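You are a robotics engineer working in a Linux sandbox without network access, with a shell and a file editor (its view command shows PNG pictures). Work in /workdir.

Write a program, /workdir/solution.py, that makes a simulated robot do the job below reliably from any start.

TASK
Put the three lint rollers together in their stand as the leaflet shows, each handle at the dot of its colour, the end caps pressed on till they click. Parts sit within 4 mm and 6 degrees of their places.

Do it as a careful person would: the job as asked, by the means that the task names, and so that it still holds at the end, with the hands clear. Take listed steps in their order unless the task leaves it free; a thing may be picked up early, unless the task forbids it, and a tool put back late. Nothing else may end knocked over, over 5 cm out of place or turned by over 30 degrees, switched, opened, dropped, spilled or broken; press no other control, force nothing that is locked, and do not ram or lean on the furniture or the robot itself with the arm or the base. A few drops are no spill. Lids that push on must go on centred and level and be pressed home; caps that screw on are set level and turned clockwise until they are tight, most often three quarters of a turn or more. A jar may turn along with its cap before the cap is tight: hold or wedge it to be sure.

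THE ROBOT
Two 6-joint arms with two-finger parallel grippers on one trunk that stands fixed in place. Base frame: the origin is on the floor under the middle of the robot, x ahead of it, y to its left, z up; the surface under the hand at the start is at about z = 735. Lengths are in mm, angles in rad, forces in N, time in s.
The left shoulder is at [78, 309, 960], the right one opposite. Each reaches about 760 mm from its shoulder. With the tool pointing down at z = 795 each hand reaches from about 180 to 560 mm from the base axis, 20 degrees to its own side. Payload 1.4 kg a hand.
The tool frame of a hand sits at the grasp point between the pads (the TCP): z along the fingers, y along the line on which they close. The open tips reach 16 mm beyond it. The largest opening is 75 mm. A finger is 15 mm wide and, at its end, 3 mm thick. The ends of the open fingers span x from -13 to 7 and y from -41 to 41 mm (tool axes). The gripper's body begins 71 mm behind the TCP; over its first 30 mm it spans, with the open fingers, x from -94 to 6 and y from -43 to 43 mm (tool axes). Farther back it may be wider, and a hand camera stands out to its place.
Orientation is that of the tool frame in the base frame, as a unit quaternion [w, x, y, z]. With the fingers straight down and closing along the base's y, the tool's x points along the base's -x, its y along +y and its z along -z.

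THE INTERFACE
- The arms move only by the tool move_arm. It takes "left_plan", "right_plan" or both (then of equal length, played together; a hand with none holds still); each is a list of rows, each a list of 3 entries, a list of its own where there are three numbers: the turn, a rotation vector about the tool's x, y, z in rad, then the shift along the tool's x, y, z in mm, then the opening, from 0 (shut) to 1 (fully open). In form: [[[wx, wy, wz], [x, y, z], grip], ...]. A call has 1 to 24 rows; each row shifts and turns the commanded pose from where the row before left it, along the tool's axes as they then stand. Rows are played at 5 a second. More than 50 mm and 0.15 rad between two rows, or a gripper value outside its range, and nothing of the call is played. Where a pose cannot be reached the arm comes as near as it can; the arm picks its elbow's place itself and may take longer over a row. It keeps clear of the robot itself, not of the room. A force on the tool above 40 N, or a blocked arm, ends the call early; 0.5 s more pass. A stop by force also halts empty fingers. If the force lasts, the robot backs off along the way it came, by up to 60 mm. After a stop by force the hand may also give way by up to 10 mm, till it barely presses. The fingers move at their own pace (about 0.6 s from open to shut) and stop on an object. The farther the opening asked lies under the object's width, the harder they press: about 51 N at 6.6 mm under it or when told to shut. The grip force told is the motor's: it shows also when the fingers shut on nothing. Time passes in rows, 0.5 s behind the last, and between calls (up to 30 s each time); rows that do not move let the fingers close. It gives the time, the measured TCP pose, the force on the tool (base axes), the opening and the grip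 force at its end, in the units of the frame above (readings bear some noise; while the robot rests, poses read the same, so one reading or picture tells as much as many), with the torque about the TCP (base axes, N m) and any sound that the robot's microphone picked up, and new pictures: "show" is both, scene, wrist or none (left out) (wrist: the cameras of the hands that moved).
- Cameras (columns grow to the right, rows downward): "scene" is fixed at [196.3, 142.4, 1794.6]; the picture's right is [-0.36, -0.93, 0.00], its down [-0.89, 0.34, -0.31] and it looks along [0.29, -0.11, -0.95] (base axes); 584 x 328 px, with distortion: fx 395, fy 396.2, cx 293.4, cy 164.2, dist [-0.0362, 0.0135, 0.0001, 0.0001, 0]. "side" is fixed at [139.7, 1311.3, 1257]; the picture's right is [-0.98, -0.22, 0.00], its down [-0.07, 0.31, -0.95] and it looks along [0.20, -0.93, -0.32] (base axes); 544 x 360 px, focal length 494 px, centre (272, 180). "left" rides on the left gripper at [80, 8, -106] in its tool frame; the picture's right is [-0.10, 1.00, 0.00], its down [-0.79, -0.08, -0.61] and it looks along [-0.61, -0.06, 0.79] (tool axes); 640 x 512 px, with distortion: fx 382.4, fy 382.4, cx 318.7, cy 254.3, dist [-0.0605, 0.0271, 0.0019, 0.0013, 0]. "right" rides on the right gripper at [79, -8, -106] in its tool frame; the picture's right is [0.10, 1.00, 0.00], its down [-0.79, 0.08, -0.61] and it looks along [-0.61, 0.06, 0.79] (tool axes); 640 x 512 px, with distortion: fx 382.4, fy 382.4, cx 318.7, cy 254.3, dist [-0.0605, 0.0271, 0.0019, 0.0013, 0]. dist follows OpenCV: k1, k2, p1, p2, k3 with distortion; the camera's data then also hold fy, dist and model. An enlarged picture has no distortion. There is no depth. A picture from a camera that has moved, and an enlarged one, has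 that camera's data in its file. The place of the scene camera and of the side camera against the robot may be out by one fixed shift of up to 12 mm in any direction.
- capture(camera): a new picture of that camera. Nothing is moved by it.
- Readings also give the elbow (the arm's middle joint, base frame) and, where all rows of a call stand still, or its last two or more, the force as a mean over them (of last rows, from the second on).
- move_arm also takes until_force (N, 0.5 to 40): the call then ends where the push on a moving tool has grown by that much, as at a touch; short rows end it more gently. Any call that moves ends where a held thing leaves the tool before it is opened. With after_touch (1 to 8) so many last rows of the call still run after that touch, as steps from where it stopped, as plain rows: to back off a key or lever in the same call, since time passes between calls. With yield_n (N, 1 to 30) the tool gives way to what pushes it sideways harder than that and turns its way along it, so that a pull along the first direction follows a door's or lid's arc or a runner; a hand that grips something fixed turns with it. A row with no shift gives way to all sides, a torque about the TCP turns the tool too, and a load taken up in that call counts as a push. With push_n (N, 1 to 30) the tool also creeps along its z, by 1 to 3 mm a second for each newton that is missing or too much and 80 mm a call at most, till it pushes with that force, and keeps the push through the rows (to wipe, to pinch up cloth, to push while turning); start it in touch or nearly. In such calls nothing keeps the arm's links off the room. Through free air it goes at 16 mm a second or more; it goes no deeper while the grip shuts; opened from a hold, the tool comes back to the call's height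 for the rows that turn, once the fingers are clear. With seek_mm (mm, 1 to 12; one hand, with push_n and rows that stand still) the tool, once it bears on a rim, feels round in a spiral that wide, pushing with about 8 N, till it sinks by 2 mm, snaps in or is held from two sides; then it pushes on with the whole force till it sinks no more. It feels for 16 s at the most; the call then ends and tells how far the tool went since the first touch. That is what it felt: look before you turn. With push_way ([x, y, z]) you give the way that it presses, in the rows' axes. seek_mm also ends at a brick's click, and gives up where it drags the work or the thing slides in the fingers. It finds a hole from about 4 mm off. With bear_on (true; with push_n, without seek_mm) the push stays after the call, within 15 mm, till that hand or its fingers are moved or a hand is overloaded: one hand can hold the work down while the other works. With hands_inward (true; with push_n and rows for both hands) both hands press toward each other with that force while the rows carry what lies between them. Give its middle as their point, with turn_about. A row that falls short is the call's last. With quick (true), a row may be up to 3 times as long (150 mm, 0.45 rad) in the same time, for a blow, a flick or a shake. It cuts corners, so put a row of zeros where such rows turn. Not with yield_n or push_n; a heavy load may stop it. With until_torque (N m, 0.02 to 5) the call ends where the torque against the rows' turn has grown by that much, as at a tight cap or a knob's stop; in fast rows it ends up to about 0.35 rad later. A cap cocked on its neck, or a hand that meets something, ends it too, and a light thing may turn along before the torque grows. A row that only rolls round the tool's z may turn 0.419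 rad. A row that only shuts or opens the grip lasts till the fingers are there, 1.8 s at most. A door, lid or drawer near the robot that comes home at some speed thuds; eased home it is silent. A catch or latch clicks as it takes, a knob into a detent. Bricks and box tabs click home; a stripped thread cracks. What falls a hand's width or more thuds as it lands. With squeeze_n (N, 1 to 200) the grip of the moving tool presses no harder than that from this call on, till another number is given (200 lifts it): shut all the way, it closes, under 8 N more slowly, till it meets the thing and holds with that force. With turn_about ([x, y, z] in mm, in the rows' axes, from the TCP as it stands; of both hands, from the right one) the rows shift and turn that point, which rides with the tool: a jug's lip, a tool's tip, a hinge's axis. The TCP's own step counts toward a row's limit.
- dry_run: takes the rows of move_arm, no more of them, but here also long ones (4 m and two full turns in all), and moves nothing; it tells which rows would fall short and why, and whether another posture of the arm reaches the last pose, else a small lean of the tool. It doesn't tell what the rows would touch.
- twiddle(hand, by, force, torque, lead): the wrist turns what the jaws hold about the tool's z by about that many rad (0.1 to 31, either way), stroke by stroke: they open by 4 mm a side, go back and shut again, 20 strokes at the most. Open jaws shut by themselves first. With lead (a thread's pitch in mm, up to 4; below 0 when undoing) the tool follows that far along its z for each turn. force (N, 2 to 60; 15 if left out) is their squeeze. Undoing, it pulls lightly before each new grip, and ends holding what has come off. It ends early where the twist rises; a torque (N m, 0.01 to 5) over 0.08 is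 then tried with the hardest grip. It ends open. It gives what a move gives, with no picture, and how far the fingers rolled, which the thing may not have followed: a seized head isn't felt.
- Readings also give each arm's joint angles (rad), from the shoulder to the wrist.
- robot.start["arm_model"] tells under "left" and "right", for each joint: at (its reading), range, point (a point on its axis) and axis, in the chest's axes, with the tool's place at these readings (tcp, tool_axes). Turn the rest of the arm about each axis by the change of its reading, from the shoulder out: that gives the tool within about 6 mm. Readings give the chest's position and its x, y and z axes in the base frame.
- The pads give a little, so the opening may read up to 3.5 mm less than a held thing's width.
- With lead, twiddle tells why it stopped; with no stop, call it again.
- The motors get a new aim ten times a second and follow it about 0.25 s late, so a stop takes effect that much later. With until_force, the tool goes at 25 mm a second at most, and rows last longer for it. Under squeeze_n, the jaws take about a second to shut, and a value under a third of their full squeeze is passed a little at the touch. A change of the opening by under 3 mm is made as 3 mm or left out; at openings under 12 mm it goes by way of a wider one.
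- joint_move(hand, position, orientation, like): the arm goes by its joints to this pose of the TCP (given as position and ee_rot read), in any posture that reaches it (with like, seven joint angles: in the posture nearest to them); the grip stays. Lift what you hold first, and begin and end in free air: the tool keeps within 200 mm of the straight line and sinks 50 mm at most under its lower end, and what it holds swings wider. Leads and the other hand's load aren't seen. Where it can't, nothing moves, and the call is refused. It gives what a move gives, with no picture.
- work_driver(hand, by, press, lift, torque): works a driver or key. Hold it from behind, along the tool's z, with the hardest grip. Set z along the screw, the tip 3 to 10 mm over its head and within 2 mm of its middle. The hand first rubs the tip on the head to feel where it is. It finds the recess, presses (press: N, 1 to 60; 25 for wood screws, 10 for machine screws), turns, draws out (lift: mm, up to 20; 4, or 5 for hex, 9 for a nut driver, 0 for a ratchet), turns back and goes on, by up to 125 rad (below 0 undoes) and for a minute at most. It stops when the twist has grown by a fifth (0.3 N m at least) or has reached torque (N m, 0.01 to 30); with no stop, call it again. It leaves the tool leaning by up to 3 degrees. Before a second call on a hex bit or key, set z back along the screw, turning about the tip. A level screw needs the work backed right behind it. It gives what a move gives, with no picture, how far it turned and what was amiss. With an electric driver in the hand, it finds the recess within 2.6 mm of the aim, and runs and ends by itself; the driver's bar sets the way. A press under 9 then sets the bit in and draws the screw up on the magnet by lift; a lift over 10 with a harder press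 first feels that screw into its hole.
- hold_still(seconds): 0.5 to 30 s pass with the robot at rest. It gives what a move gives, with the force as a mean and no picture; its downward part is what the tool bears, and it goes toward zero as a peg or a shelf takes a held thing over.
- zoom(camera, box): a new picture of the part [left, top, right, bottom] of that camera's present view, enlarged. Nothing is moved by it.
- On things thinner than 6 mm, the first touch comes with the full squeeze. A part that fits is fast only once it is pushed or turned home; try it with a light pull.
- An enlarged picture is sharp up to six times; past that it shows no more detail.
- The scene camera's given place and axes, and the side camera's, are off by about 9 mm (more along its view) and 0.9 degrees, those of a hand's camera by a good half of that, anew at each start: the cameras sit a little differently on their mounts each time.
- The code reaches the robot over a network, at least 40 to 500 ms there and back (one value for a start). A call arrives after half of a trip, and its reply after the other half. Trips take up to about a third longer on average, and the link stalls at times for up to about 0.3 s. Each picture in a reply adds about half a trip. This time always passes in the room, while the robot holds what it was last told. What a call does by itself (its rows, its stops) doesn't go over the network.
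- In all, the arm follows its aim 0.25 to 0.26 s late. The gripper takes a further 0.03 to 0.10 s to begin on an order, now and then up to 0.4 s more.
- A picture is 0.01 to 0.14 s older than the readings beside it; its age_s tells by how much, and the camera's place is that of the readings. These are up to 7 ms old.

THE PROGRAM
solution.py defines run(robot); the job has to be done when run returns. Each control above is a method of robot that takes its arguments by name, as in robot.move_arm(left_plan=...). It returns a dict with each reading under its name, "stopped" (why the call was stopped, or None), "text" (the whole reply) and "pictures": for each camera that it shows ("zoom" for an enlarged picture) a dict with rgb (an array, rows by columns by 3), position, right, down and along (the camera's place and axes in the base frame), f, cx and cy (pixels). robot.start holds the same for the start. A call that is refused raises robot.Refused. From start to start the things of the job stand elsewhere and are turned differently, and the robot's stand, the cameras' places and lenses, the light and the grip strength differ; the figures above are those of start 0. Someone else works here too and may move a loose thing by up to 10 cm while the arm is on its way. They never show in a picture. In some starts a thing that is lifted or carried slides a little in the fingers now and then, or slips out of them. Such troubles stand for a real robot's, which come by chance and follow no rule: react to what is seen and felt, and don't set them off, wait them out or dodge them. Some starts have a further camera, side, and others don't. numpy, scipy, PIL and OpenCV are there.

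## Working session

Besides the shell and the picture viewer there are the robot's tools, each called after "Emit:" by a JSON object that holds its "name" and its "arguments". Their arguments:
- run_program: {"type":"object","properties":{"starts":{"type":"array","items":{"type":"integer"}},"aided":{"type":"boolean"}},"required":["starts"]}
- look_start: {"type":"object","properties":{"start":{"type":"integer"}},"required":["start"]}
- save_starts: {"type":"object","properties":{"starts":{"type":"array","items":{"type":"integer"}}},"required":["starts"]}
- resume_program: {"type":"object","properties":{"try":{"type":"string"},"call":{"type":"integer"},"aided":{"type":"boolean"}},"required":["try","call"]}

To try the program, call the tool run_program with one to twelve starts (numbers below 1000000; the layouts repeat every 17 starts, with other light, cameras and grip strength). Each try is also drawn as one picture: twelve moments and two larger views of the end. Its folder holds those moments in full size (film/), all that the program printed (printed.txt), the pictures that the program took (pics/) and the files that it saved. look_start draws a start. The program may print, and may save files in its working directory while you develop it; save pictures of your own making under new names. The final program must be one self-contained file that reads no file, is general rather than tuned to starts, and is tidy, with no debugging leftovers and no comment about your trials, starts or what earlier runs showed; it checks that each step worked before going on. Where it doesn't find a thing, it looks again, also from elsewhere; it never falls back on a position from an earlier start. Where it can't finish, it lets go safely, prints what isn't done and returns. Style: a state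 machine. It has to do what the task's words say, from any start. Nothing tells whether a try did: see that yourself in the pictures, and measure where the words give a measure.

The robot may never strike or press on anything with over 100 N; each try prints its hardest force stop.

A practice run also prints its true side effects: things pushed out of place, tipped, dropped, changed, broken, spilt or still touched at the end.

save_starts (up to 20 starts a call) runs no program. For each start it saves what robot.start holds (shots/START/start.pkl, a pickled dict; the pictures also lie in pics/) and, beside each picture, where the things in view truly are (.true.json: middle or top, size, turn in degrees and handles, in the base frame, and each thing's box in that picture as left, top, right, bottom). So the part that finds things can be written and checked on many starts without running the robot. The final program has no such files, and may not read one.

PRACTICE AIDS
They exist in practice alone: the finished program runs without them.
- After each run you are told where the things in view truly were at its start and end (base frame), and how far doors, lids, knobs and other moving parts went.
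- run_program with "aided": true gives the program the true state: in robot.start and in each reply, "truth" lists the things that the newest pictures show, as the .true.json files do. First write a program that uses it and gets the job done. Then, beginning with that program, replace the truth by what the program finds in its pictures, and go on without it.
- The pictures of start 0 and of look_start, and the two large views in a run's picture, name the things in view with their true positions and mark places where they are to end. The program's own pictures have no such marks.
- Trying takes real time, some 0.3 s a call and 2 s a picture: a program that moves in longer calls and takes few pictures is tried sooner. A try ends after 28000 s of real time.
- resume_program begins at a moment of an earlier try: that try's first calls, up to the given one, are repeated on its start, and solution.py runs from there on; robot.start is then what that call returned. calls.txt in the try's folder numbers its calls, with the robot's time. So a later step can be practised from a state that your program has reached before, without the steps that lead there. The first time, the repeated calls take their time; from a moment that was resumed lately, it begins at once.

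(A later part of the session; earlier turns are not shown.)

```bash
cd /workdir && cat src/e_rig.py src/f_plan.py
```

```text
# ---------------------------------------------------------------- moving and looking

class Trouble(Exception):
    """A step did not work."""


def camera_pose(picture):
    U, _, V = np.linalg.svd(np.column_stack([picture["right"], picture["down"], picture["along"]]))
    return pose(U @ V, picture["position"])


class Rig:
    """The robot, with all that is known about it and about the things on the table."""

    def __init__(self, robot):
        self.robot, self.filter = robot, Filter()
        self.clutter, self.sounds, self.sightings, self.misses = np.zeros((0, 3)), [], [], []
        self.world = self.filter.add(Frame(np.eye(4)), np.zeros((6, 6)))
        self.scene = self.filter.add(Frame(camera_pose(robot.start["pictures"]["scene"])), spread((9, 9, 15), 1))
        self.arms = [Arm("left", 1), Arm("right", -1)]
        for arm in self.arms:
            self.filter.add(arm.parent, spread(8, 0.6))
            self.filter.add(arm, np.diag(Arm.ERRORS ** 2))
        self.parts = [self.filter.add(Part(kind, self.world), np.zeros((6, 6)))
                      for kind in ("stand", "leaflet") + tuple(np.repeat(STEPS, 3))]
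        self.read(robot.start)
        for arm in self.arms:
            arm.aim = arm.nominal(arm.q)
            arm.bracket = inv(arm.aim) @ camera_pose(robot.start["pictures"][arm.name])
            arm.camera = self.filter.add(Frame(arm.bracket, arm), spread((4, 4, 8), 0.7))

    def read(self, reply):
        for arm in self.arms:
            q = np.delete(reply[arm.name + "_joint angles"], 2)
            place = arm.nominal(q)[:3, 3]
            J = np.array([arm.nominal(q + d)[:3, 3] - place for d in 3e-4 * np.eye(6)]).T
            q += 3e-4 * J.T @ np.linalg.solve(J @ J.T + 0.1 ** 2 * np.eye(3), reply[arm.name + "_position"] - place)
            if arm.q is not None and np.abs(q - arm.q).max() > 1.5e-3:
                moved = np.abs(q - arm.q)
                arm.play = np.clip(arm.play + (q - arm.q) / 3e-3, -1, 1)
                self.filter.forget(slice(arm.at.start, arm.at.start + 6), np.diag(Arm.ERRORS[:6] ** 2))
                self.filter.loosen(slice(arm.at.start + 6, arm.at.start + 12), np.diag(moved) * (0.1 * DEG) ** 2)
            arm.q, arm.opening = q, reply[arm.name + "_opening"]
            arm.force, arm.squeeze = np.array(reply[arm.name + "_wrist_force"]), reply[arm.name + "_grip_force"]
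            arm.correct(0)
        self.sounds += re.findall(r"[a-z]+", str(reply.get("heard", "")))
        return reply

    def other(self, arm):
        return self.arms[arm is self.arms[0]]

    # ---- moving

    def play(self, arm, poses, **options):
        """Commands these poses, one a row. Tells why that was stopped, if it was."""
        for first in range(0, len(poses), 24):
            rows = []
            for T in poses[first:first + 24]:
                step, arm.aim = untwist(inv(arm.aim) @ T), T
                rows.append([step[3:].tolist(), step[:3].tolist(), arm.grip])
            reply = self.read(self.robot.move_arm(**{arm.name + "_plan": rows}, **options))
            if reply["stopped"] or "out of reach" in reply["text"]:
                arm.aim = arm.nominal(arm.q)
                return reply["stopped"] or "out of reach"
        return None

    def follow(self, arm, path, step=45.0, rest=0, **options):
        """Takes the joints through these angles, leading them against their friction, in rows of at most step mm."""
        poses, command, start = [], arm.inverse(arm.aim), arm.q
        for goal in path:
            arm.way = np.where(np.abs(goal - start) > 0.1 * DEG, np.sign(goal - start), arm.way)
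            if np.abs(start + arm.lead - command).max() > 0.3 * DEG and step < 45:
                poses += arm.steps(command, start + arm.lead, 45)
                command = start + arm.lead
            poses += arm.steps(command, goal + arm.lead, step)
            start, command = goal, goal + arm.lead
        return self.play(arm, poses + poses[-1:] * rest, **options)

    def nudge(self, arm, move, run_up=0.0, step=4.0):
        """Turns some joints by these angles while the others rest in the middle of their friction."""
        goal, moved = arm.q + move, move != 0
        arm.way = np.where(moved, np.sign(move if np.isscalar(run_up) else run_up), arm.way)
        end = goal + np.where(moved, arm.lead, arm.leads.mean(0))
        start = end - move if np.isscalar(run_up) else goal - run_up + arm.leads.mean(0)
        poses = arm.steps(arm.inverse(arm.aim), start, 45)
        stopped = self.play(arm, poses + poses[-1:] + arm.steps(start, end, step))
        return goal, moved, stopped

    def settle(self, arm, point, target, within, along_shoulder=False, tries=10):
        """Brings a point of the tool to within these bounds of the target, with the lightest joints that can.

        With along_shoulder it is enough that turning the shoulder would bring it there.
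        """
        for _ in range(tries):
            J, error = arm.levers(point), target - apply(arm.pose, point)
            rises = J[2] > 0
            if along_shoulder:
                flat = np.eye(3) - np.outer(J[:, 1] / J[2, 1], UP)
                J, error = flat @ J, flat @ error
            J, error = J / np.c_[list(within)], error / within
            if np.linalg.norm(error) < 1:
                return True
            for joints in ([4], [3], [3, 4], [2, 3], [2, 3, 4], [0, 2, 3], [0, 1, 2, 3]):
                move = np.zeros(6)
                move[joints] = np.linalg.solve(J[:, joints].T @ J[:, joints] + 100 * np.eye(len(joints)), J[:, joints].T @ error)
                if np.linalg.norm(error - J @ move) < 0.65 and np.abs(move).max() < 1.0 * DEG:
                    break
            goal, moved, _ = self.nudge(arm, move, np.where(rises, -1, 1) * (move != 0) * 0.9 * DEG)
            arm.learn(goal, moved)
        return False

    def push_down(self, arm, point, force):
        """Bears down on what is under a point of the tool, by loading each joint with its share, and eases off."""
        rest = arm.q + arm.leads.mean(0)
        loaded = rest - force * arm.levers(point)[2] / Arm.STIFFNESS
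        down = arm.steps(arm.inverse(arm.aim), loaded, 24)
        return self.play(arm, down + down[-1:] * 3 + arm.steps(loaded, rest, 24))

    def jump(self, arm, q):
        """Goes to these joint angles by an absolute command, which also tells the commanded pose anew."""
        T = arm.nominal(q)
        x, y, z, w = Rotation.from_matrix(T[:3, :3]).as_quat()
        self.read(self.robot.joint_move(hand=arm.name, position=T[:3, 3].tolist(), orientation=[w, x, y, z],
                                        like=np.insert(q, 2, 0).tolist()))
        arm.aim = T

    def set_opening(self, arm, opening, rows=3, **options):
        arm.grip = float(np.clip(opening / OPEN, 0, 1))
        return self.play(arm, [arm.aim] * rows, **options)

    def rest(self, arm):
        self.read(self.robot.hold_still(seconds=0.5))
        return arm

    def obstacles(self, *without):
        parts = [part for part in self.parts if not (part.lost or part in without or part.parent in self.arms)]
        return np.vstack([TRUNK.cloud] + [apply(part.pose, part.shape.cloud) for part in parts])

    @staticmethod
    def clearance(cloud, T, shape):
        """The gap between a shape at the pose T and the table or these points."""
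        return min(shape.gap(cloud, T), apply(T, shape.points)[:, 2].min() - TABLE)

    def room(self, arm, cloud, q, opening):
        """The gap round the hand and its load at these joint angles. The robot guards its trunk by the readings."""
        shapes = [(np.eye(4), hand_shape(round(opening)))] + ([(arm.held.T, arm.held.shape)] if arm.held else [])
        T, read = arm.at_joints(q), arm.nominal(q)
        return min(min(self.clearance(cloud, T @ at, shape), shape.gap(TRUNK.cloud, read @ at)) for at, shape in shapes)

    def suits(self, arm, T, gap):
        """Whether the arm reaches the pose T with ease, and with this gap all round."""
        q = arm.solve(T)
        return arm.margin(q) > 0.1 and self.room(arm, self.obstacles(), q, arm.opening if arm.held else OPEN) > gap

    def route(self, arm, goal):
        """Joint angles that lead to the goal with the hand and its load clear of everything."""
        cloud = np.vstack([self.obstacles(), self.clutter])

        def gap(q):
            return self.room(arm, cloud, q, max(arm.opening, arm.grip * OPEN)), arm.nominal(q)[:3, 3]

        def free(a, b):
            at, length = 0.0, np.abs(b - a) @ (600, 600, 450, 250, 200, 140)
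            while at < length:
                room, place = gap(a + (b - a) * at / length)
                if room < min([25] + [end - 2 + 0.15 * np.linalg.norm(place - spot) for end, spot in ends]):
                    return False
                at += max(room, 12)
            return True

        def aside(q, size):
            T = arm.nominal(q)
            inward = unit((arm.mount - T)[:3, 3] * (1, 1, 0))
            move = size * RNG.uniform((0.2, -0.2, -0.4), (1, 1, 0.4)) @ [UP, inward, np.cross(UP, inward)]
            q = arm.inverse(pose(rot(np.cross(UP, inward) * RNG.uniform(0, size / 400)) @ T[:3, :3], T[:3, 3] + move))
            return q if arm.margin(q) > 0.05 else None

        ends = [gap(arm.q), gap(goal)]
        for size in np.r_[0, np.linspace(40, 260, 150)]:
            path = [arm.q] + [q for q in (aside(arm.q, size), aside(goal, size)) if size and q is not None] + [goal]
            if all(free(a, b) for a, b in zip(path, path[1:])):
                return path[1:]
        raise Trouble(f"no free way for the {arm.name} arm")

    def travel(self, arm, goal):
        for _ in range(3):
            with contextlib.suppress(self.robot.Refused):
                self.jump(arm, np.clip(arm.q + arm.lead / 2, Arm.LOW + 0.01, Arm.HIGH - 0.01))
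            stopped = self.follow(arm, self.route(arm, goal), rest=1)
            if stopped != "out of reach":
                break
        if stopped:
            raise Trouble(f"the {arm.name} arm was stopped on its way: {stopped}")

    def slide(self, arm, T, step=10.0, **options):
        """Moves the tool to T on a straight line."""
        start = arm.pose
        move = untwist(inv(start) @ T)
        count = 1 + int(np.linalg.norm(move * (1, 1, 1, 150, 150, 150)) / 30)
        return self.follow(arm, [arm.reach(start @ twist(move * k / count)) for k in range(1, count + 1)], step, **options)

    def back_off(self, arm, move):
        """Shifts the tool by as much of this move as the arm can reach."""
        for share, inward in itertools.product((1, 0.7, 0.4), (0, 15)):
            T = shift(*(share * move + inward * unit((arm.mount - arm.pose)[:3, 3]))) @ arm.pose
            if arm.margin(arm.solve(T)) > 0.03:
                return self.slide(arm, T, step=15)
        return None

    # ---- looking

    def visible(self, view, camera, part):
        """The edges of the part that the camera can see, as a function of its pose in the camera's frame."""
        others = [(other.shape, inv(other.pose) @ part.pose) for other in self.parts if not (other is part or other.lost)]
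        others.append((TRUNK, part.pose))

        def edges(T):
            eye = inv(T)[:3, 3]
            X, D = part.shape.edges(eye)
            seen = view.shows(view.pixels(apply(T, X))) & (apply(T, X)[:, 2] > 30)
            fingers = [(hand_shape(round(camera.parent.opening), False), camera.T @ T)] if camera.parent else []
            for shape, into in others + fingers:
                if seen.any():
                    seen[seen] = ~shape.hides(apply(into, X[seen]), apply(into, eye), 1.2)
            return X[seen], D[seen]
        return edges

    def see(self, view, camera, part):
        """Follows a part. True: it is seen; False: it is not where it should be; None: the picture does not tell."""
        edges, guess = self.visible(view, camera, part), inv(camera.pose) @ part.pose
        doubt, slack = self.filter.doubt(camera, part), part.slack()
        fit = Fit(view, edges, guess, doubt)
        if fit.expected < 30:
            return None
        if not (fit.good and fit.share > 0.8 and fit.support > 0.4 and fit.surprise < 15):
            shifted = Fit(view, edges, guess, doubt + slack)
            better = not fit.good or shifted.share > fit.share + 0.08 or shifted.support > fit.support + 0.3
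            enough = shifted.count > (80 if part.kind == "stand" else 25)
            if shifted.good and shifted.share > 0.7 and enough and (better or fit.surprise > 15):
                fit = shifted
                self.filter.loosen(part.at, slack)
            elif not fit.good:
                return None if max(fit.share, shifted.share) > 0.6 else False
        self.take_in(camera, part, fit)
        return True

    def take_in(self, camera, part, fit):
        telling = np.r_[np.ones(5), part.kind not in ROUND]
        self.filter.observe(camera, part, fit.T, fit.info * np.outer(telling, telling), fit.slope * telling)

    def see_fingers(self, view, arm):
        """Finds how the camera sits on the hand."""
        fit = Fit(view, lambda T: finger_edges(arm.opening), inv(arm.camera.T), self.filter.doubt(arm.camera, arm))
        if fit.good:
            self.filter.observe(arm.camera, arm, fit.T, fit.info / 2, fit.slope / 2)
        return fit.good

    def capture(self, arm):
        """A picture from the hand, taken where the last readings put it."""
        for _ in range(6):
            picture = self.robot.capture(camera=arm.name)["pictures"][arm.name]
            moved = untwist(inv(arm.nominal(arm.q) @ arm.bracket) @ camera_pose(picture))
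            if np.linalg.norm(moved[:3]) < 1.3 and np.linalg.norm(moved[3:]) < 0.25 * DEG:
                break
            say('      cap moved',np.round(tw(moved),2))
            self.rest(arm)
        return View(picture)

    def whole_scene(self):
        return View(self.robot.capture(camera="scene")["pictures"]["scene"])

    def look(self, arm, parts, fingers=False):
        """Follows these parts in a picture from the hand, and tells for each what see tells."""
        view = self.capture(arm)
        if fingers:
            self.see_fingers(view, arm)
        return {part: self.see(view, arm.camera, part) for part in parts if not part.lost}

    def vantage(self, arm, point, distance, turn=0.0):
        """Takes the hand to where its camera sees this point clear of the fingers, if it can."""
        options = []
        for pitch, farther, aside in itertools.product(range(10, 60, 10), (0, 50, 110, 190), (0, -15, 15)):
            R = tool_axes(heading(point - arm.mount[:3, 3]) + (turn + aside) * DEG, pitch * DEG)
            T = pose(R, point - R @ (arm.camera.T[:3, 3] + (distance + farther) * unit(np.array([-0.33, 0, 1]))))
            options.append((abs(pitch - 20) + 0.5 * farther + abs(aside), T))
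        for _, T in sorted(options, key=lambda option: option[0]):
            if self.suits(arm, T, 30):
< truncated lines 290-317 >
...T, cov)
                misses = sum(np.linalg.norm(place - part.middle) < 12 for place in self.misses)
                hidden = 1 - fit.expected / len(part.shape.edges(inv(fit.guess)[:3, 3])[0])
                options.append((fit.good * fit.share - 0.25 * hidden - 0.06 * misses, fit, T))
        merit, fit, part.T = max(options + [(0.68, None, before)], key=lambda option: option[0])
        if fit:
            self.filter.forget(part.at, part.on_table(25, 8))
            self.take_in(camera, part, fit)
            part.lost = False
            if part.kind != "leaflet":
                self.sightings.append((part.kind, part.pose if part.kind == "handle" else pose(p=part.middle)))
            if part.kind == "handle" or part.tints is None:
                colours = view.colours(view.pixels(apply(fit.T, SWATCHES.get(part.kind, np.zeros((1, 3))))))
                part.tints = colours / colours.sum(-1, keepdims=True)

    def note_clutter(self, view):
        """Takes whatever else shows more than a straight edge on the table to be an obstacle as high as a bottle."""
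        field = view.field(1.5).copy()
        for part in self.parts:
            if not part.lost:
                u = view.pixels(apply(inv(self.scene.pose) @ part.pose, part.shape.points)).astype(np.int32)
                outline = cv2.convexHull(u)
                cv2.fillConvexPoly(field, outline, (0, 0))
                cv2.polylines(field, [outline], True, (0, 0), 60)
        strong = (np.linalg.norm(field, axis=-1) > 0.55).astype(np.float32)
        bent = cv2.blur(strong, (45, 45)) - np.linalg.norm(cv2.blur(unit(field) * strong[..., None], (45, 45)), axis=-1)
        ground = box(np.arange(*AREA[0], 8.0), np.arange(*AREA[1], 8.0), [TABLE])
        u = view.pixels(apply(inv(self.scene.pose), ground))
        ground = ground[(sample(cv2.blur(strong, (13, 13)), u) > 0.12) & (sample(bent, u) > 0.025)]
        rays = self.scene.pose[:3, 3] - ground
        self.clutter = np.vstack([ground + rays * height / rays[:, 2:] for height in (10, 45, 80)])

    def overview(self, points):
        """One sharp picture from above of all around these points, pieced together from enlargements."""
        plain = View(self.robot.start["pictures"]["scene"])
        u = plain.pixels(apply(inv(self.scene.pose), points))
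        u = u[plain.shows(u, 0)]
        scale = np.linalg.norm(self.scene.pose[:3, 3] - points.mean(0)) * 1.5 / plain.f[0]
        tile = plain.size / scale
        corner = np.clip(u.min(0) - 10, 0, plain.size - tile)
        cells = np.unique(((u - corner) // (tile - 6)).astype(int), axis=0)
        f, centre = plain.f[0] * scale, (plain.centre - corner) * scale
        size = tuple(int(n) for n in (cells.max(0) + 1) * (tile - 6) * scale + 30)
        canvas = np.zeros((size[1], size[0], 3), np.uint8)
        for cell in cells:
            low = np.clip(corner + cell * (tile - 6), 0, plain.size - tile - 1e-3)
            piece = self.robot.zoom(camera="scene", box=np.r_[low, low + tile].tolist())["pictures"]["zoom"]
            k = f / piece["f"]
            M = np.array([[k, 0, centre[0] - k * piece["cx"]], [0, k, centre[1] - k * piece["cy"]]])
            cv2.warpAffine(piece["rgb"], M, size, canvas, cv2.INTER_CUBIC, cv2.BORDER_TRANSPARENT)
        return View({"rgb": canvas, "f": f, "cx": centre[0], "cy": centre[1]})


# ---------------------------------------------------------------- planning

# height: where on its axis the part is pinched; width: how thick it is there; mouth and seat: the heights at which
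# its underside meets its support and comes to rest, over the stand's foot or the handle's; bevel: the depth of the lead-in.
Kind = collections.namedtuple("Kind", "height width opening squeeze mouth bevel seat")
KINDS = {"handle": Kind(164.5, 8, 26, 200, STAND_TOP, 4, 8),
         "spool": Kind(56, 23, 50, 22, HANDLE_LENGTH, 1, COLLAR_TOP),
         "refill": Kind(50, 38, 62, 12, COLLAR_TOP + SPOOL_HEIGHT, 1, COLLAR_TOP + FLANGE_TOP),
         "cap": Kind(8.5, 36, 56, 42, HANDLE_LENGTH, 1, COLLAR_TOP + SPOOL_HEIGHT)}
# Points of the tool: where the pads take a thing, where they take a low one, and where a loosely held rod turns.
PAD, TIP, PIVOT = (-3, 0, 2), (0, 0, 11), (6, 0, 11)
DEEPER = 22    # how far a raised rod is pushed in between the fingers

# grasp: the tool's pose that takes the part; rest: where it is put on the table, if not straight on the stand.
Plan = collections.namedtuple("Plan", "merit arm grasp rest")
NO_PLAN = Plan(-np.inf, None, None, None)


def best(options):
    """The option whose first entry, its merit, is the highest."""
    return max(options, key=lambda option: option[0], default=NO_PLAN)


def turned(part, T, angle):
    """The pose T turned about the vertical through the part's middle."""
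    middle = apply(T, part.shape.centre)
    return shift(*middle) @ pose(rot(angle * UP)) @ shift(*-middle) @ T


class Planner:
    """Finds how to bring one part from where it is to its place."""

    def __init__(self, rig, part, place):
        self.rig, self.part, self.kind, self.place = rig, part, KINDS[part.kind], place
        self.cloud = rig.obstacles(part)

    def merit(self, arm, poses, opening):
        """How well these tool poses suit the arm, by the room its joints and its hand have."""
        if arm.margin(arm.inverse(poses[0])) < -0.1:
            return -np.inf
        margin = min(arm.margin(arm.solve(T, 1)) for T in poses)
        hand = hand_shape(opening)
        heights = apply(poses[0], hand.points)[:, 2] - TABLE
        if margin < 0.06 or heights[hand.points[:, 2] < 0].min() < 6:
            return -np.inf
        gap, unknown = (min(hand.gap(cloud, T) for T in poses) for cloud in (self.cloud, self.rig.clutter))
        if gap < 4:
            return -np.inf
        aside = angle_between(poses[0][:3, 1], np.cross(UP, (poses[0] - arm.mount)[:3, 3])) / DEG
        return min(margin, 0.2) * 50 + min(margin, 0.45) * 20 + min(gap, 20) + 0.7 * np.clip(unknown, -20, 15) - 0.08 * aside

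    def tool_at(self, T, yaw, pitch):
        """The tool's pose that pinches the part when that has the pose T."""
        point = apply(T, (0, 0, self.kind.height))
        low = self.part.kind in ("handle", "cap") or point[2] < TABLE + 25
        return pose(tool_axes(yaw, pitch * DEG), point) @ inv(shift(*(TIP if low else PAD)))

    def grasps(self, arm, T):
        """For each way of holding the part, the merit and the tool's pose that take it best from the pose T."""
        if abs(T[2, 2]) > 0.9:
            groups = [heading((T - arm.mount)[:3, 3]) + np.array([0, -15, 15, -30, 30, -50, 50, -70, 70, -95, 95]) * DEG]
        else:
            groups = [[heading(T[:3, 2])], [heading(-T[:3, 2])]]
        found = []
        for yaws, pitch in itertools.product(groups, (-28, -20, -10, 0, 8, 15, 22, 30, 38, 46, 55)):
            tools = [self.tool_at(T, yaw, pitch) for yaw in yaws]
            found.append(best((self.merit(arm, [tool, shift(z=35) @ tool, tool @ shift(z=-65)], self.kind.opening), tool)
                              for tool in tools))
        return [option for option in found if option[0] > -np.inf]

    def put(self, arm, hold, T, lift, turns):
        """The merit and the best of these turns of the pose T, for a tool that has the pose hold on the part."""
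        options = []
        for turn in turns:
            tool = turned(self.part, T, turn * DEG) @ hold
            options.append((self.merit(arm, [tool, shift(z=lift) @ tool, tool @ shift(z=-60)], self.kind.width + 16), turn))
        return best(options)

    def put_on(self, arm, hold):
        """The merit and the turn for the part's place on the stand."""
        turns = range(0, 360, 180 if self.part.kind == "handle" else 15)
        merit, turn = self.put(arm, hold, self.place(self.kind.seat), self.kind.mouth + 32 - self.kind.seat, turns)
        pitch = np.arctan2(-hold[2, 0], -hold[2, 2]) / DEG
        return merit - 0.15 * abs(pitch - 18) - max(0, -pitch) if -25 < pitch < 62 else -np.inf, turn

    def path(self, arm, poses):
        """The joint angles for these poses of the shut hand, or None if one is out of reach or not free."""
        path = []
        for T in poses[::-1]:
            path.insert(0, arm.solve(T, 2))
            if arm.margin(path[0]) < 0.04 or hand_shape(8).gap(self.cloud, T) < 6:
                return None
        return path

    def raising(self, arm, tool, T):
        """Joint angles that raise a lying handle's rod with its butt on the table, till it leans as its socket needs it."""
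        butt, pivot, rod = apply(T, (0, 0, 5)) - 4 * UP, apply(tool, PIVOT), T[:3, 2]
        across, pitch = np.cross(rod, UP), np.arcsin(tool[:3, 2] @ rod) / DEG
        top = self.place(STAND_TOP + 35 - DEEPER)
        leans = [lean for lean, side in itertools.product(range(40, 60, 5), (1, -1))
                 if arm.margin(arm.solve(self.tool_at(top, heading(side * top[:3, 1]), lean), 1)) > 0.2]
        if not leans or tool[:3, 0] @ rod > 0:
            return None
        for last, drag in sorted(itertools.product(range(-10, 30, 5), range(0, 150, 30)), key=lambda way: 8 * way[0] + way[1]):
            handles, tools = [], []
            for k in np.linspace(0.1, 1, 7):
                angle = k * min(last + 90 - leans[0], 66) * DEG
                raised = shift(*(butt - (5 * angle + k * drag) * rod)) @ pose(rot(across * angle)) @ shift(*-butt)
                tilted = rot(across * k * k * (last - pitch) * DEG) @ tool[:3, :3]
                handles.append(raised @ T)
                tools.append(pose(tilted, apply(raised, pivot)) @ inv(shift(*PIVOT)))
            path = self.path(arm, tools)
            if path and all(self.part.shape.gap(self.cloud, at) > 6 for at in handles) and self.standing(arm, tools[-1], handles[-1]):
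                return path
        return None

    def standing(self, arm, tool, T):
        """Joint angles that stand a leaning handle on its butt, and then slide the fingers down on its rod."""
        butt, across, lean = apply(T, (0, 0, 5)), unit(np.cross(T[:3, 2], UP)), angle_between(T[:3, 2], UP)
        for left in np.array([0, 4, 8]) * DEG:
            tools = [shift(*butt + 12 * UP) @ pose(rot(across * k * (lean - left))) @ shift(*-butt) @ tool for k in (0.05, 0.5, 1)]
            path = self.path(arm, tools + [shift(z=TABLE - 7 - butt[2] - DEEPER) @ tools[-1]])
            if path:
                return path
        return None

    def direct(self, T):
        """The best plan that takes the part from the pose T straight to the stand."""
        plans = []
        for arm in self.rig.arms:
            grasps = self.grasps(arm, T)
            if self.part.kind == "handle":
                grasps = sorted(((merit - 25 * tool[:3, 2] @ T[:3, 2], tool) for merit, tool in grasps), key=lambda g: -g[0])
                plans += itertools.islice((Plan(merit, arm, tool, None) for merit, tool in grasps
                                           if self.raising(arm, tool, T)), 1)
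            elif T[2, 2] > 0.9:
                pairs = [(merit, self.put_on(arm, inv(T) @ tool)[0], tool) for merit, tool in grasps]
                plans += [Plan(0.7 * min(a, b) + 0.3 * max(a, b), arm, tool, None) for a, b, tool in pairs]
        return best(plans)

    def free_spots(self, count):
        """Clear places on the table, between those where things have been found."""
        cloud = np.vstack([self.cloud, self.rig.clutter])
        ends = np.array([T[:2, 3] for _, T in self.rig.sightings])[RNG.integers(len(self.rig.sightings), size=(400, 2))]
        spots = ends[:, 0] + RNG.random((400, 1)) * (ends[:, 1] - ends[:, 0])
        room = np.array([np.linalg.norm(cloud[:, :2] - spot, axis=1).min() for spot in spots])
        far = np.max([np.linalg.norm(spots - arm.mount[:2, 3], axis=1) for arm in self.rig.arms], 0)
        chosen = []
        for k in np.argsort(0.15 * far - np.minimum(room, 75)):
            if len(chosen) < count and room[k] > 32 and all(np.linalg.norm(spots[k] - other) > 40 for other in chosen):
                chosen.append(spots[k])
        return chosen

    def resting(self, R, spot):
        """The pose of the part on the table with these axes and its middle over this spot."""
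        return pose(R, [*(spot - (R @ self.part.shape.centre)[:2]), TABLE - (self.part.shape.points @ R[2]).min()])

    def rests(self):
        """Poses on the table from which the part is easy to take."""
        part = self.part
        if part.kind != "handle":
            return [self.resting(turn_onto(part.pose[:3, 2], UP) @ part.pose[:3, :3], spot) for spot in self.free_spots(6)]
        cloud = np.vstack([self.cloud, self.rig.clutter])
        homes = [T @ pose(rot(np.pi * UP * (T[2, 1] * part.pose[2, 1] < 0))) for kind, T in self.rig.sightings if kind == "handle"]
        return [T for T in homes[:3] if part.shape.gap(cloud, T) > 12]

    def carry(self, grasps, T, turns):
        """The best plan that moves the part to the pose T on the table, turned by one of these angles."""
        plans = []
        for arm, merit, tool in grasps:
            other, turn = self.put(arm, inv(self.part.pose) @ tool, T, 35, turns)
            plans.append(Plan(min(merit, other), arm, tool, turned(self.part, T, turn * DEG)))
        return best(plans)

    def plan(self):
        """Straight to the stand where that goes well, else by way of a better place or posture on the table."""
        part = self.part
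        direct = self.direct(part.pose)
        if direct.merit > 20:
            return direct
        grasps = [(arm, merit, tool) for arm in self.rig.arms for merit, tool in self.grasps(arm, part.pose)]
        grasps = sorted(grasps, key=lambda grasp: -grasp[1])
        enough = max(direct.merit, 0) + 5
        for T in self.rests() * bool(grasps):
            plan = self.carry(grasps, T, [0] if part.kind == "handle" else range(0, 360, 20))
            if plan.merit > (enough if direct.arm else -20) and self.direct(plan.rest).merit > enough:
                return plan
        if direct.merit > -np.inf or part.upright or not grasps:
            return direct
        return self.turn_round(grasps)

    def turn_round(self, grasps):
        """The plan that turns a lying part as far as it can toward the heading at which it is easiest to take."""
        part, cloud = self.part, np.vstack([self.cloud, self.rig.clutter])
        for aside in (0, 30, -30, 60, -60, 90, -90):
            for spot in self.free_spots(8):
                way = (spot - self.rig.arms[0].mount[:2, 3]) * (1 if part.kind == "handle" else -1)
                turn = heading(way) + aside * DEG - heading(part.pose[:3, 2])
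                T = self.resting(rot(turn * UP) @ part.pose[:3, :3], spot)
                if np.cos(turn) < 0.8 and part.shape.gap(cloud, T) > 15:
                    plan = self.carry(grasps, T, [0])
                    if plan.merit > 0:
                        return plan
        return NO_PLAN
```

```bash
cd /workdir && cat src/a_head.py src/b_shapes.py
```

```text
"""Puts three lint rollers together in their stand: handles, spools, refills, end caps.

Every part is found and followed by fitting its known shape to the edges in the pictures.
One Kalman filter holds the places of the parts and the errors of the arms and cameras.
Lengths are in mm; poses are 4 x 4 matrices; a twist is (shift, rotation vector).
"""
import collections
import contextlib
import functools
import itertools
import re

import cv2
import numpy as np
from scipy.linalg import block_diag, eigvalsh
from scipy.spatial import ConvexHull
from scipy.spatial.transform import Rotation

TABLE = 735.0
AREA = ((160, 830), (-340, 660))
OPEN = 75.0
STEPS = ("handle", "spool", "refill", "cap")
UP = np.array([0.0, 0.0, 1.0])
DOWN = np.diag([-1.0, 1.0, -1.0])
DEG = np.pi / 180
RNG = np.random.default_rng(0)


# ---------------------------------------------------------------- geometry

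def rot(vector):
    return cv2.Rodrigues(np.asarray(vector, float))[0]


def rotvec(matrix):
    return Rotation.from_matrix(matrix).as_rotvec()


def pose(R=np.eye(3), p=(0, 0, 0)):
    T = np.eye(4)
    T[:3, :3], T[:3, 3] = R, p
    return T


def shift(x=0.0, y=0.0, z=0.0):
    return pose(p=(x, y, z))


def twist(d):
    return pose(rot(d[3:]), d[:3])


def untwist(T):
    return np.r_[T[:3, 3], rotvec(T[:3, :3])]


def inv(T):
    return pose(T[:3, :3].T, -T[:3, :3].T @ T[:3, 3])


def apply(T, X):
    return np.asarray(X, float) @ T[:3, :3].T + T[:3, 3]


def adjoint(T):
    R = T[:3, :3]
    return np.block([[R, np.cross(T[:3, 3], R.T).T], [np.zeros((3, 3)), R]])


def unit(v):
    return v / (np.linalg.norm(v, axis=-1, keepdims=True) + 1e-12)


def angle_between(a, b):
    return np.arccos(np.clip(unit(a) @ unit(b), -1, 1))


def turn_onto(a, b):
    """The shortest rotation that takes direction a to direction b."""
    return rot(unit(np.cross(a, b)) * angle_between(a, b))


def heading(v):
    return np.arctan2(v[1], v[0])


def tool_axes(yaw, pitch):
    """Jaws closing level; the fingers lean from straight down by pitch toward the heading yaw."""
    return rot(yaw * UP) @ rot([0, -pitch, 0]) @ DOWN


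def spread(mm, degrees):
    """Covariance of a twist from its standard deviations."""
    return np.diag(np.r_[np.broadcast_to(mm, 3), np.broadcast_to(degrees, 3) * DEG] ** 2)


# ---------------------------------------------------------------- shapes

class Solid:
    """A convex piece."""

    def __init__(self, points):
        hull = ConvexHull(points)
        self.points = np.asarray(points, float)[hull.vertices]
        self.planes = hull.equations[np.unique(hull.equations.round(4), axis=0, return_index=True)[1]]
        self.centre = self.points.mean(0)
        self.radius = np.linalg.norm(self.points - self.centre, axis=1).max()

    def gap(self, X):
        """How near the nearest of these points is, up to 50 mm."""
        X = X[((X - self.centre) ** 2).sum(1) < (self.radius + 50) ** 2]
        return (X @ self.planes[:, :3].T + self.planes[:, 3]).max(1).min(initial=50)

    def hides(self, X, eye, margin):
        """Which points the piece, grown by margin, hides from the eye."""
        hidden = np.zeros(len(X), bool)
        near = np.linalg.norm(np.cross(unit(X - eye), self.centre - eye), axis=1) < self.radius + abs(margin)
        if near.any():
            a = X[near] @ self.planes[:, :3].T + self.planes[:, 3] - margin
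            b = self.planes[:, :3] @ eye + self.planes[:, 3] - margin
            t = a / (a - b + 1e-12)
            enter = np.where(a > 0, t, 0).max(1)
            leave = np.where(b > 0, t, 1).min(1)
            hidden[near] = (enter < leave) & ~((a > 0) & (b > 0)).any(1)
        return hidden

    def outline(self, eye, step):
        """Points and directions along the silhouette."""
        rays = (self.points - eye) @ turn_onto(UP, self.centre - eye + 1e-3)
        flat = (1000 * rays[:, :2] / np.maximum(rays[:, 2:], 1)).astype(np.float32)
        corners = self.points[cv2.convexHull(flat, returnPoints=False)[:, 0]]
        return polyline(np.vstack([corners, corners[:1]]), step)


class Shape:
    """Convex pieces, and further edges (rims, marks) that lie on them."""

    def __init__(self, solids, marks=(), step=2.5):
        self.solids = [Solid(points) for points in solids]
        self.marks, self.steps = list(marks), np.broadcast_to(step, len(solids))
        self.points = np.vstack([solid.points for solid in self.solids])
        self.centre = (self.points.min(0) + self.points.max(0)) / 2
        self.radius = np.linalg.norm(self.points - self.centre, axis=1).max()

    def cloud(self):
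        """Points spread over the surface."""
        gap = np.clip(self.steps[0], 5, 10)
        clouds = []
        for solid in self.solids:
            spans = zip(solid.points.min(0), solid.points.max(0))
            grid = box(*(np.linspace(low, high, 2 + int((high - low) / gap)) for low, high in spans))
            depth = grid @ solid.planes[:, :3].T + solid.planes[:, 3]
            near = np.abs(depth.max(1)) < gap / 2
            clouds.append((grid - solid.planes[depth.argmax(1), :3] * depth.max(1)[:, None])[near])
        return np.vstack(clouds)

    def edges(self, eye):
        lines = [solid.outline(eye, step) for solid, step in zip(self.solids, self.steps)] + self.marks
        X, D = (np.vstack(column) for column in zip(*lines))
        seen = ~self.hides(X, eye, -0.15)
        return X[seen], D[seen]

    def hides(self, X, eye, margin):
        return np.any([solid.hides(X, eye, margin) for solid in self.solids], 0)

    def gap(self, X, T):
        """How near the nearest of these points is to the shape at the pose T, up to 50 mm."""
        X = X[((X - apply(T, self.centre)) ** 2).sum(1) < (self.radius + 50) ** 2]
        X = apply(inv(T), X)
        return min(solid.gap(X) for solid in self.solids)


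def polyline(corners, step):
    corners = np.asarray(corners, float)
    legs = np.diff(corners, axis=0)
    run = np.r_[0, np.cumsum(np.linalg.norm(legs, axis=1))]
    count = max(2, int(run[-1] / step))
    at = (np.arange(count) + 0.5) * run[-1] / count
    leg = np.searchsorted(run, at) - 1
    return corners[leg] + unit(legs[leg]) * (at - run[leg])[:, None], unit(legs[leg])


def circle(radius, z, count=40, x=0.0, y=0.0):
    a = np.arange(count) * 2 * np.pi / count
    return np.column_stack([x + radius * np.cos(a), y + radius * np.sin(a), np.full(count, float(z))])


def rim(radius, z, count=24, x=0.0, y=0.0):
    """A level ring, run the same way round as an outline; a hole's has a negative radius and runs the other way."""
    return circle(abs(radius), z, count, x, y), np.cross(circle(np.sign(radius), 0, count), UP)


def lathe(*profile):
    return np.vstack([circle(radius, z) for radius, z in profile])


def box(x, y, z):
    return np.array(list(itertools.product(x, y, z)), float)


def rounded_box(half_x, half_y, low, high, radius):
    ball = np.vstack([circle(radius * np.cos(a), radius * np.sin(a), 16) for a in np.linspace(-1, 1, 9) * np.pi / 2])
    core = box((radius - half_x, half_x - radius), (radius - half_y, half_y - radius), (low + radius, high - radius))
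    return (core[:, None] + ball).reshape(-1, 3)


def rectangle(x, y, z, half_x, half_y, gap, step):
    """The four sides of a level rectangle, less a gap at each corner; a hole's has a negative half_x."""
    corners = np.array([(1, 1, 0), (1, -1, 0), (-1, -1, 0), (-1, 1, 0), (1, 1, 0)]) * (half_x, half_y, 0) + (x, y, z)
    return [polyline([a + gap * unit(b - a), b - gap * unit(b - a)], step) for a, b in zip(corners, corners[1:])]


# Each part's frame lies in the middle of its underside as it stands in the finished roller.
STAND_TOP, SOCKET_XS, SOCKET_Y, DOT_Y = 46.0, (-72.0, 0.0, 72.0), 8.0, -24.7
HANDLE_LENGTH, COLLAR_TOP = 170.0, 82.0
SPOOL_HEIGHT, FLANGE_TOP, REFILL_HEIGHT, CAP_HEIGHT = 79.0, 3.0, 75.0, 13.0


def stand_shape():
    marks = rectangle(0, 0, STAND_TOP, 110, 42.1, 1, 8)
    for x in SOCKET_XS:
        marks += rectangle(x, SOCKET_Y, STAND_TOP, -13.7, 9.7, 3, 3) + [rim(7.8, STAND_TOP, 20, x, DOT_Y)]
    return Shape([box((-110, 110), (-42.1, 42.1), (0, STAND_TOP))], marks, 12)


def handle_shape():
    tip = lathe((2, HANDLE_LENGTH - 4), (4, HANDLE_LENGTH - 0.8), (3.2, HANDLE_LENGTH))
    return Shape([rounded_box(12.8, 9, 0, 80.5, 5), rounded_box(18, 9, 75.5, 81.8, 2.9),
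                  lathe((4, 81), (4, HANDLE_LENGTH - 0.8)), tip], step=(2.5, 2.5, 2.5, 0.7))


def spool_shape():
    return Shape([lathe((18.9, 0), (18.9, 2.6)), lathe((11.5, 1.6), (11.5, SPOOL_HEIGHT - 1.2), (10.3, SPOOL_HEIGHT))],
                 [rim(-4.5, SPOOL_HEIGHT, 16)])


def refill_shape():
    return Shape([lathe((18.7, 0), (19, 0.3), (19, REFILL_HEIGHT - 0.3), (18.7, REFILL_HEIGHT))],
                 [rim(18.7, REFILL_HEIGHT, 32), rim(-12.3, REFILL_HEIGHT)])


def cap_shape():
    return Shape([lathe((17.55, 0), (17.85, 0.3), (17.85, CAP_HEIGHT - 0.3), (17.55, CAP_HEIGHT))], [rim(17.55, CAP_HEIGHT, 32)])


def leaflet_shape():
    return Shape([np.vstack([box((-75, -71), (-210, 210), [0]), box((73, 77), (-210, 210), [263])])], step=12)


SHAPES = {"stand": stand_shape(), "leaflet": leaflet_shape(), "handle": handle_shape(), "spool": spool_shape(),
          "refill": refill_shape(), "cap": cap_shape()}
ROUND = ("spool", "refill", "cap")
# The front of the slab that carries the arms, and their bases.
TRUNK = Shape([box((20, 160), (-440, 440), (795, 857))] + [lathe((52, 857), (52, 1030)) + (60, y, 0) for y in (-300, 300)], step=10)

# How each kind may rest on the table, and the turns (degrees) at which it is searched for.
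LYING = np.array([[0.0, 0, 1], [1, 0, 0], [0, 1, 0]])
RESTS = {"stand": [(np.eye(4), np.arange(0, 360, 6))], "leaflet": [(np.eye(4), (-6, -3, 0, 3, 6))],
         "handle": [(pose(LYING, (-85, 0, 9)), np.arange(0, 360, 7.5))],
         "spool": [(np.eye(4), [0])], "refill": [(np.eye(4), [0])], "cap": [(np.eye(4), [0])]}
SEARCH_DOUBT = {"stand": (3, 3), "leaflet": (8, 2), "handle": (3, 3), "spool": (3, 0), "refill": (3, 0), "cap": (3, 0)}
SWATCHES = {"stand": box(SOCKET_XS, [DOT_Y], [STAND_TOP]), "handle": box([0], [0], (25, 40, 55))}


@functools.lru_cache(None)
def hand_shape(opening, whole=True):
    """Both fingers with their slides, and for the whole hand the rack, wrist and camera, in the tool frame."""
    solids = []
    for s in (-1, 1):
        def section(z, far, thick):
            return box((far, 6), s * (opening / 2 + np.array([0, thick])), [z])
        solids += [np.vstack([section(16, -5, 3), section(-10, -28.5, 7.8)]),
                   np.vstack([section(-10, -28.5, 7.8), section(-33, -50, 19)]),
                   np.vstack([section(-33, -50, 19), section(-46, -94, 27), section(-54, -94, 27)])]
    if whole:
        solids += [box((-94, 6), (-43, 43), (-101, -54)), box((-94, 6), (-50, 50), (-260, -101)),
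                   box((6, 104), (-26, 26), (-132, -98))]
    return Shape(solids)


def finger_edges(opening):
    """The edges of the open fingers that the hand's own camera sees against the background."""
    lines = []
    for s in (-1, 1):
        for corners, step in (([(-30.3, 0.8, -12), (-7.8, -0.1, 13)], 2.4), ([(5.7, 0.3, 16), (5.7, 1.1, 16)], 0.2),
                              ([(6, 3.3, 14), (6, 5.8, 0), (6, 7.1, -8), (6, 9.6, -16), (6, 13.1, -24)], 2.0)):
            X, D = polyline((np.array(corners) + (0, opening / 2, 0)) * (1, s, 1), step)
            lines.append((X, s * D))
    return tuple(np.vstack(column) for column in zip(*lines))
```

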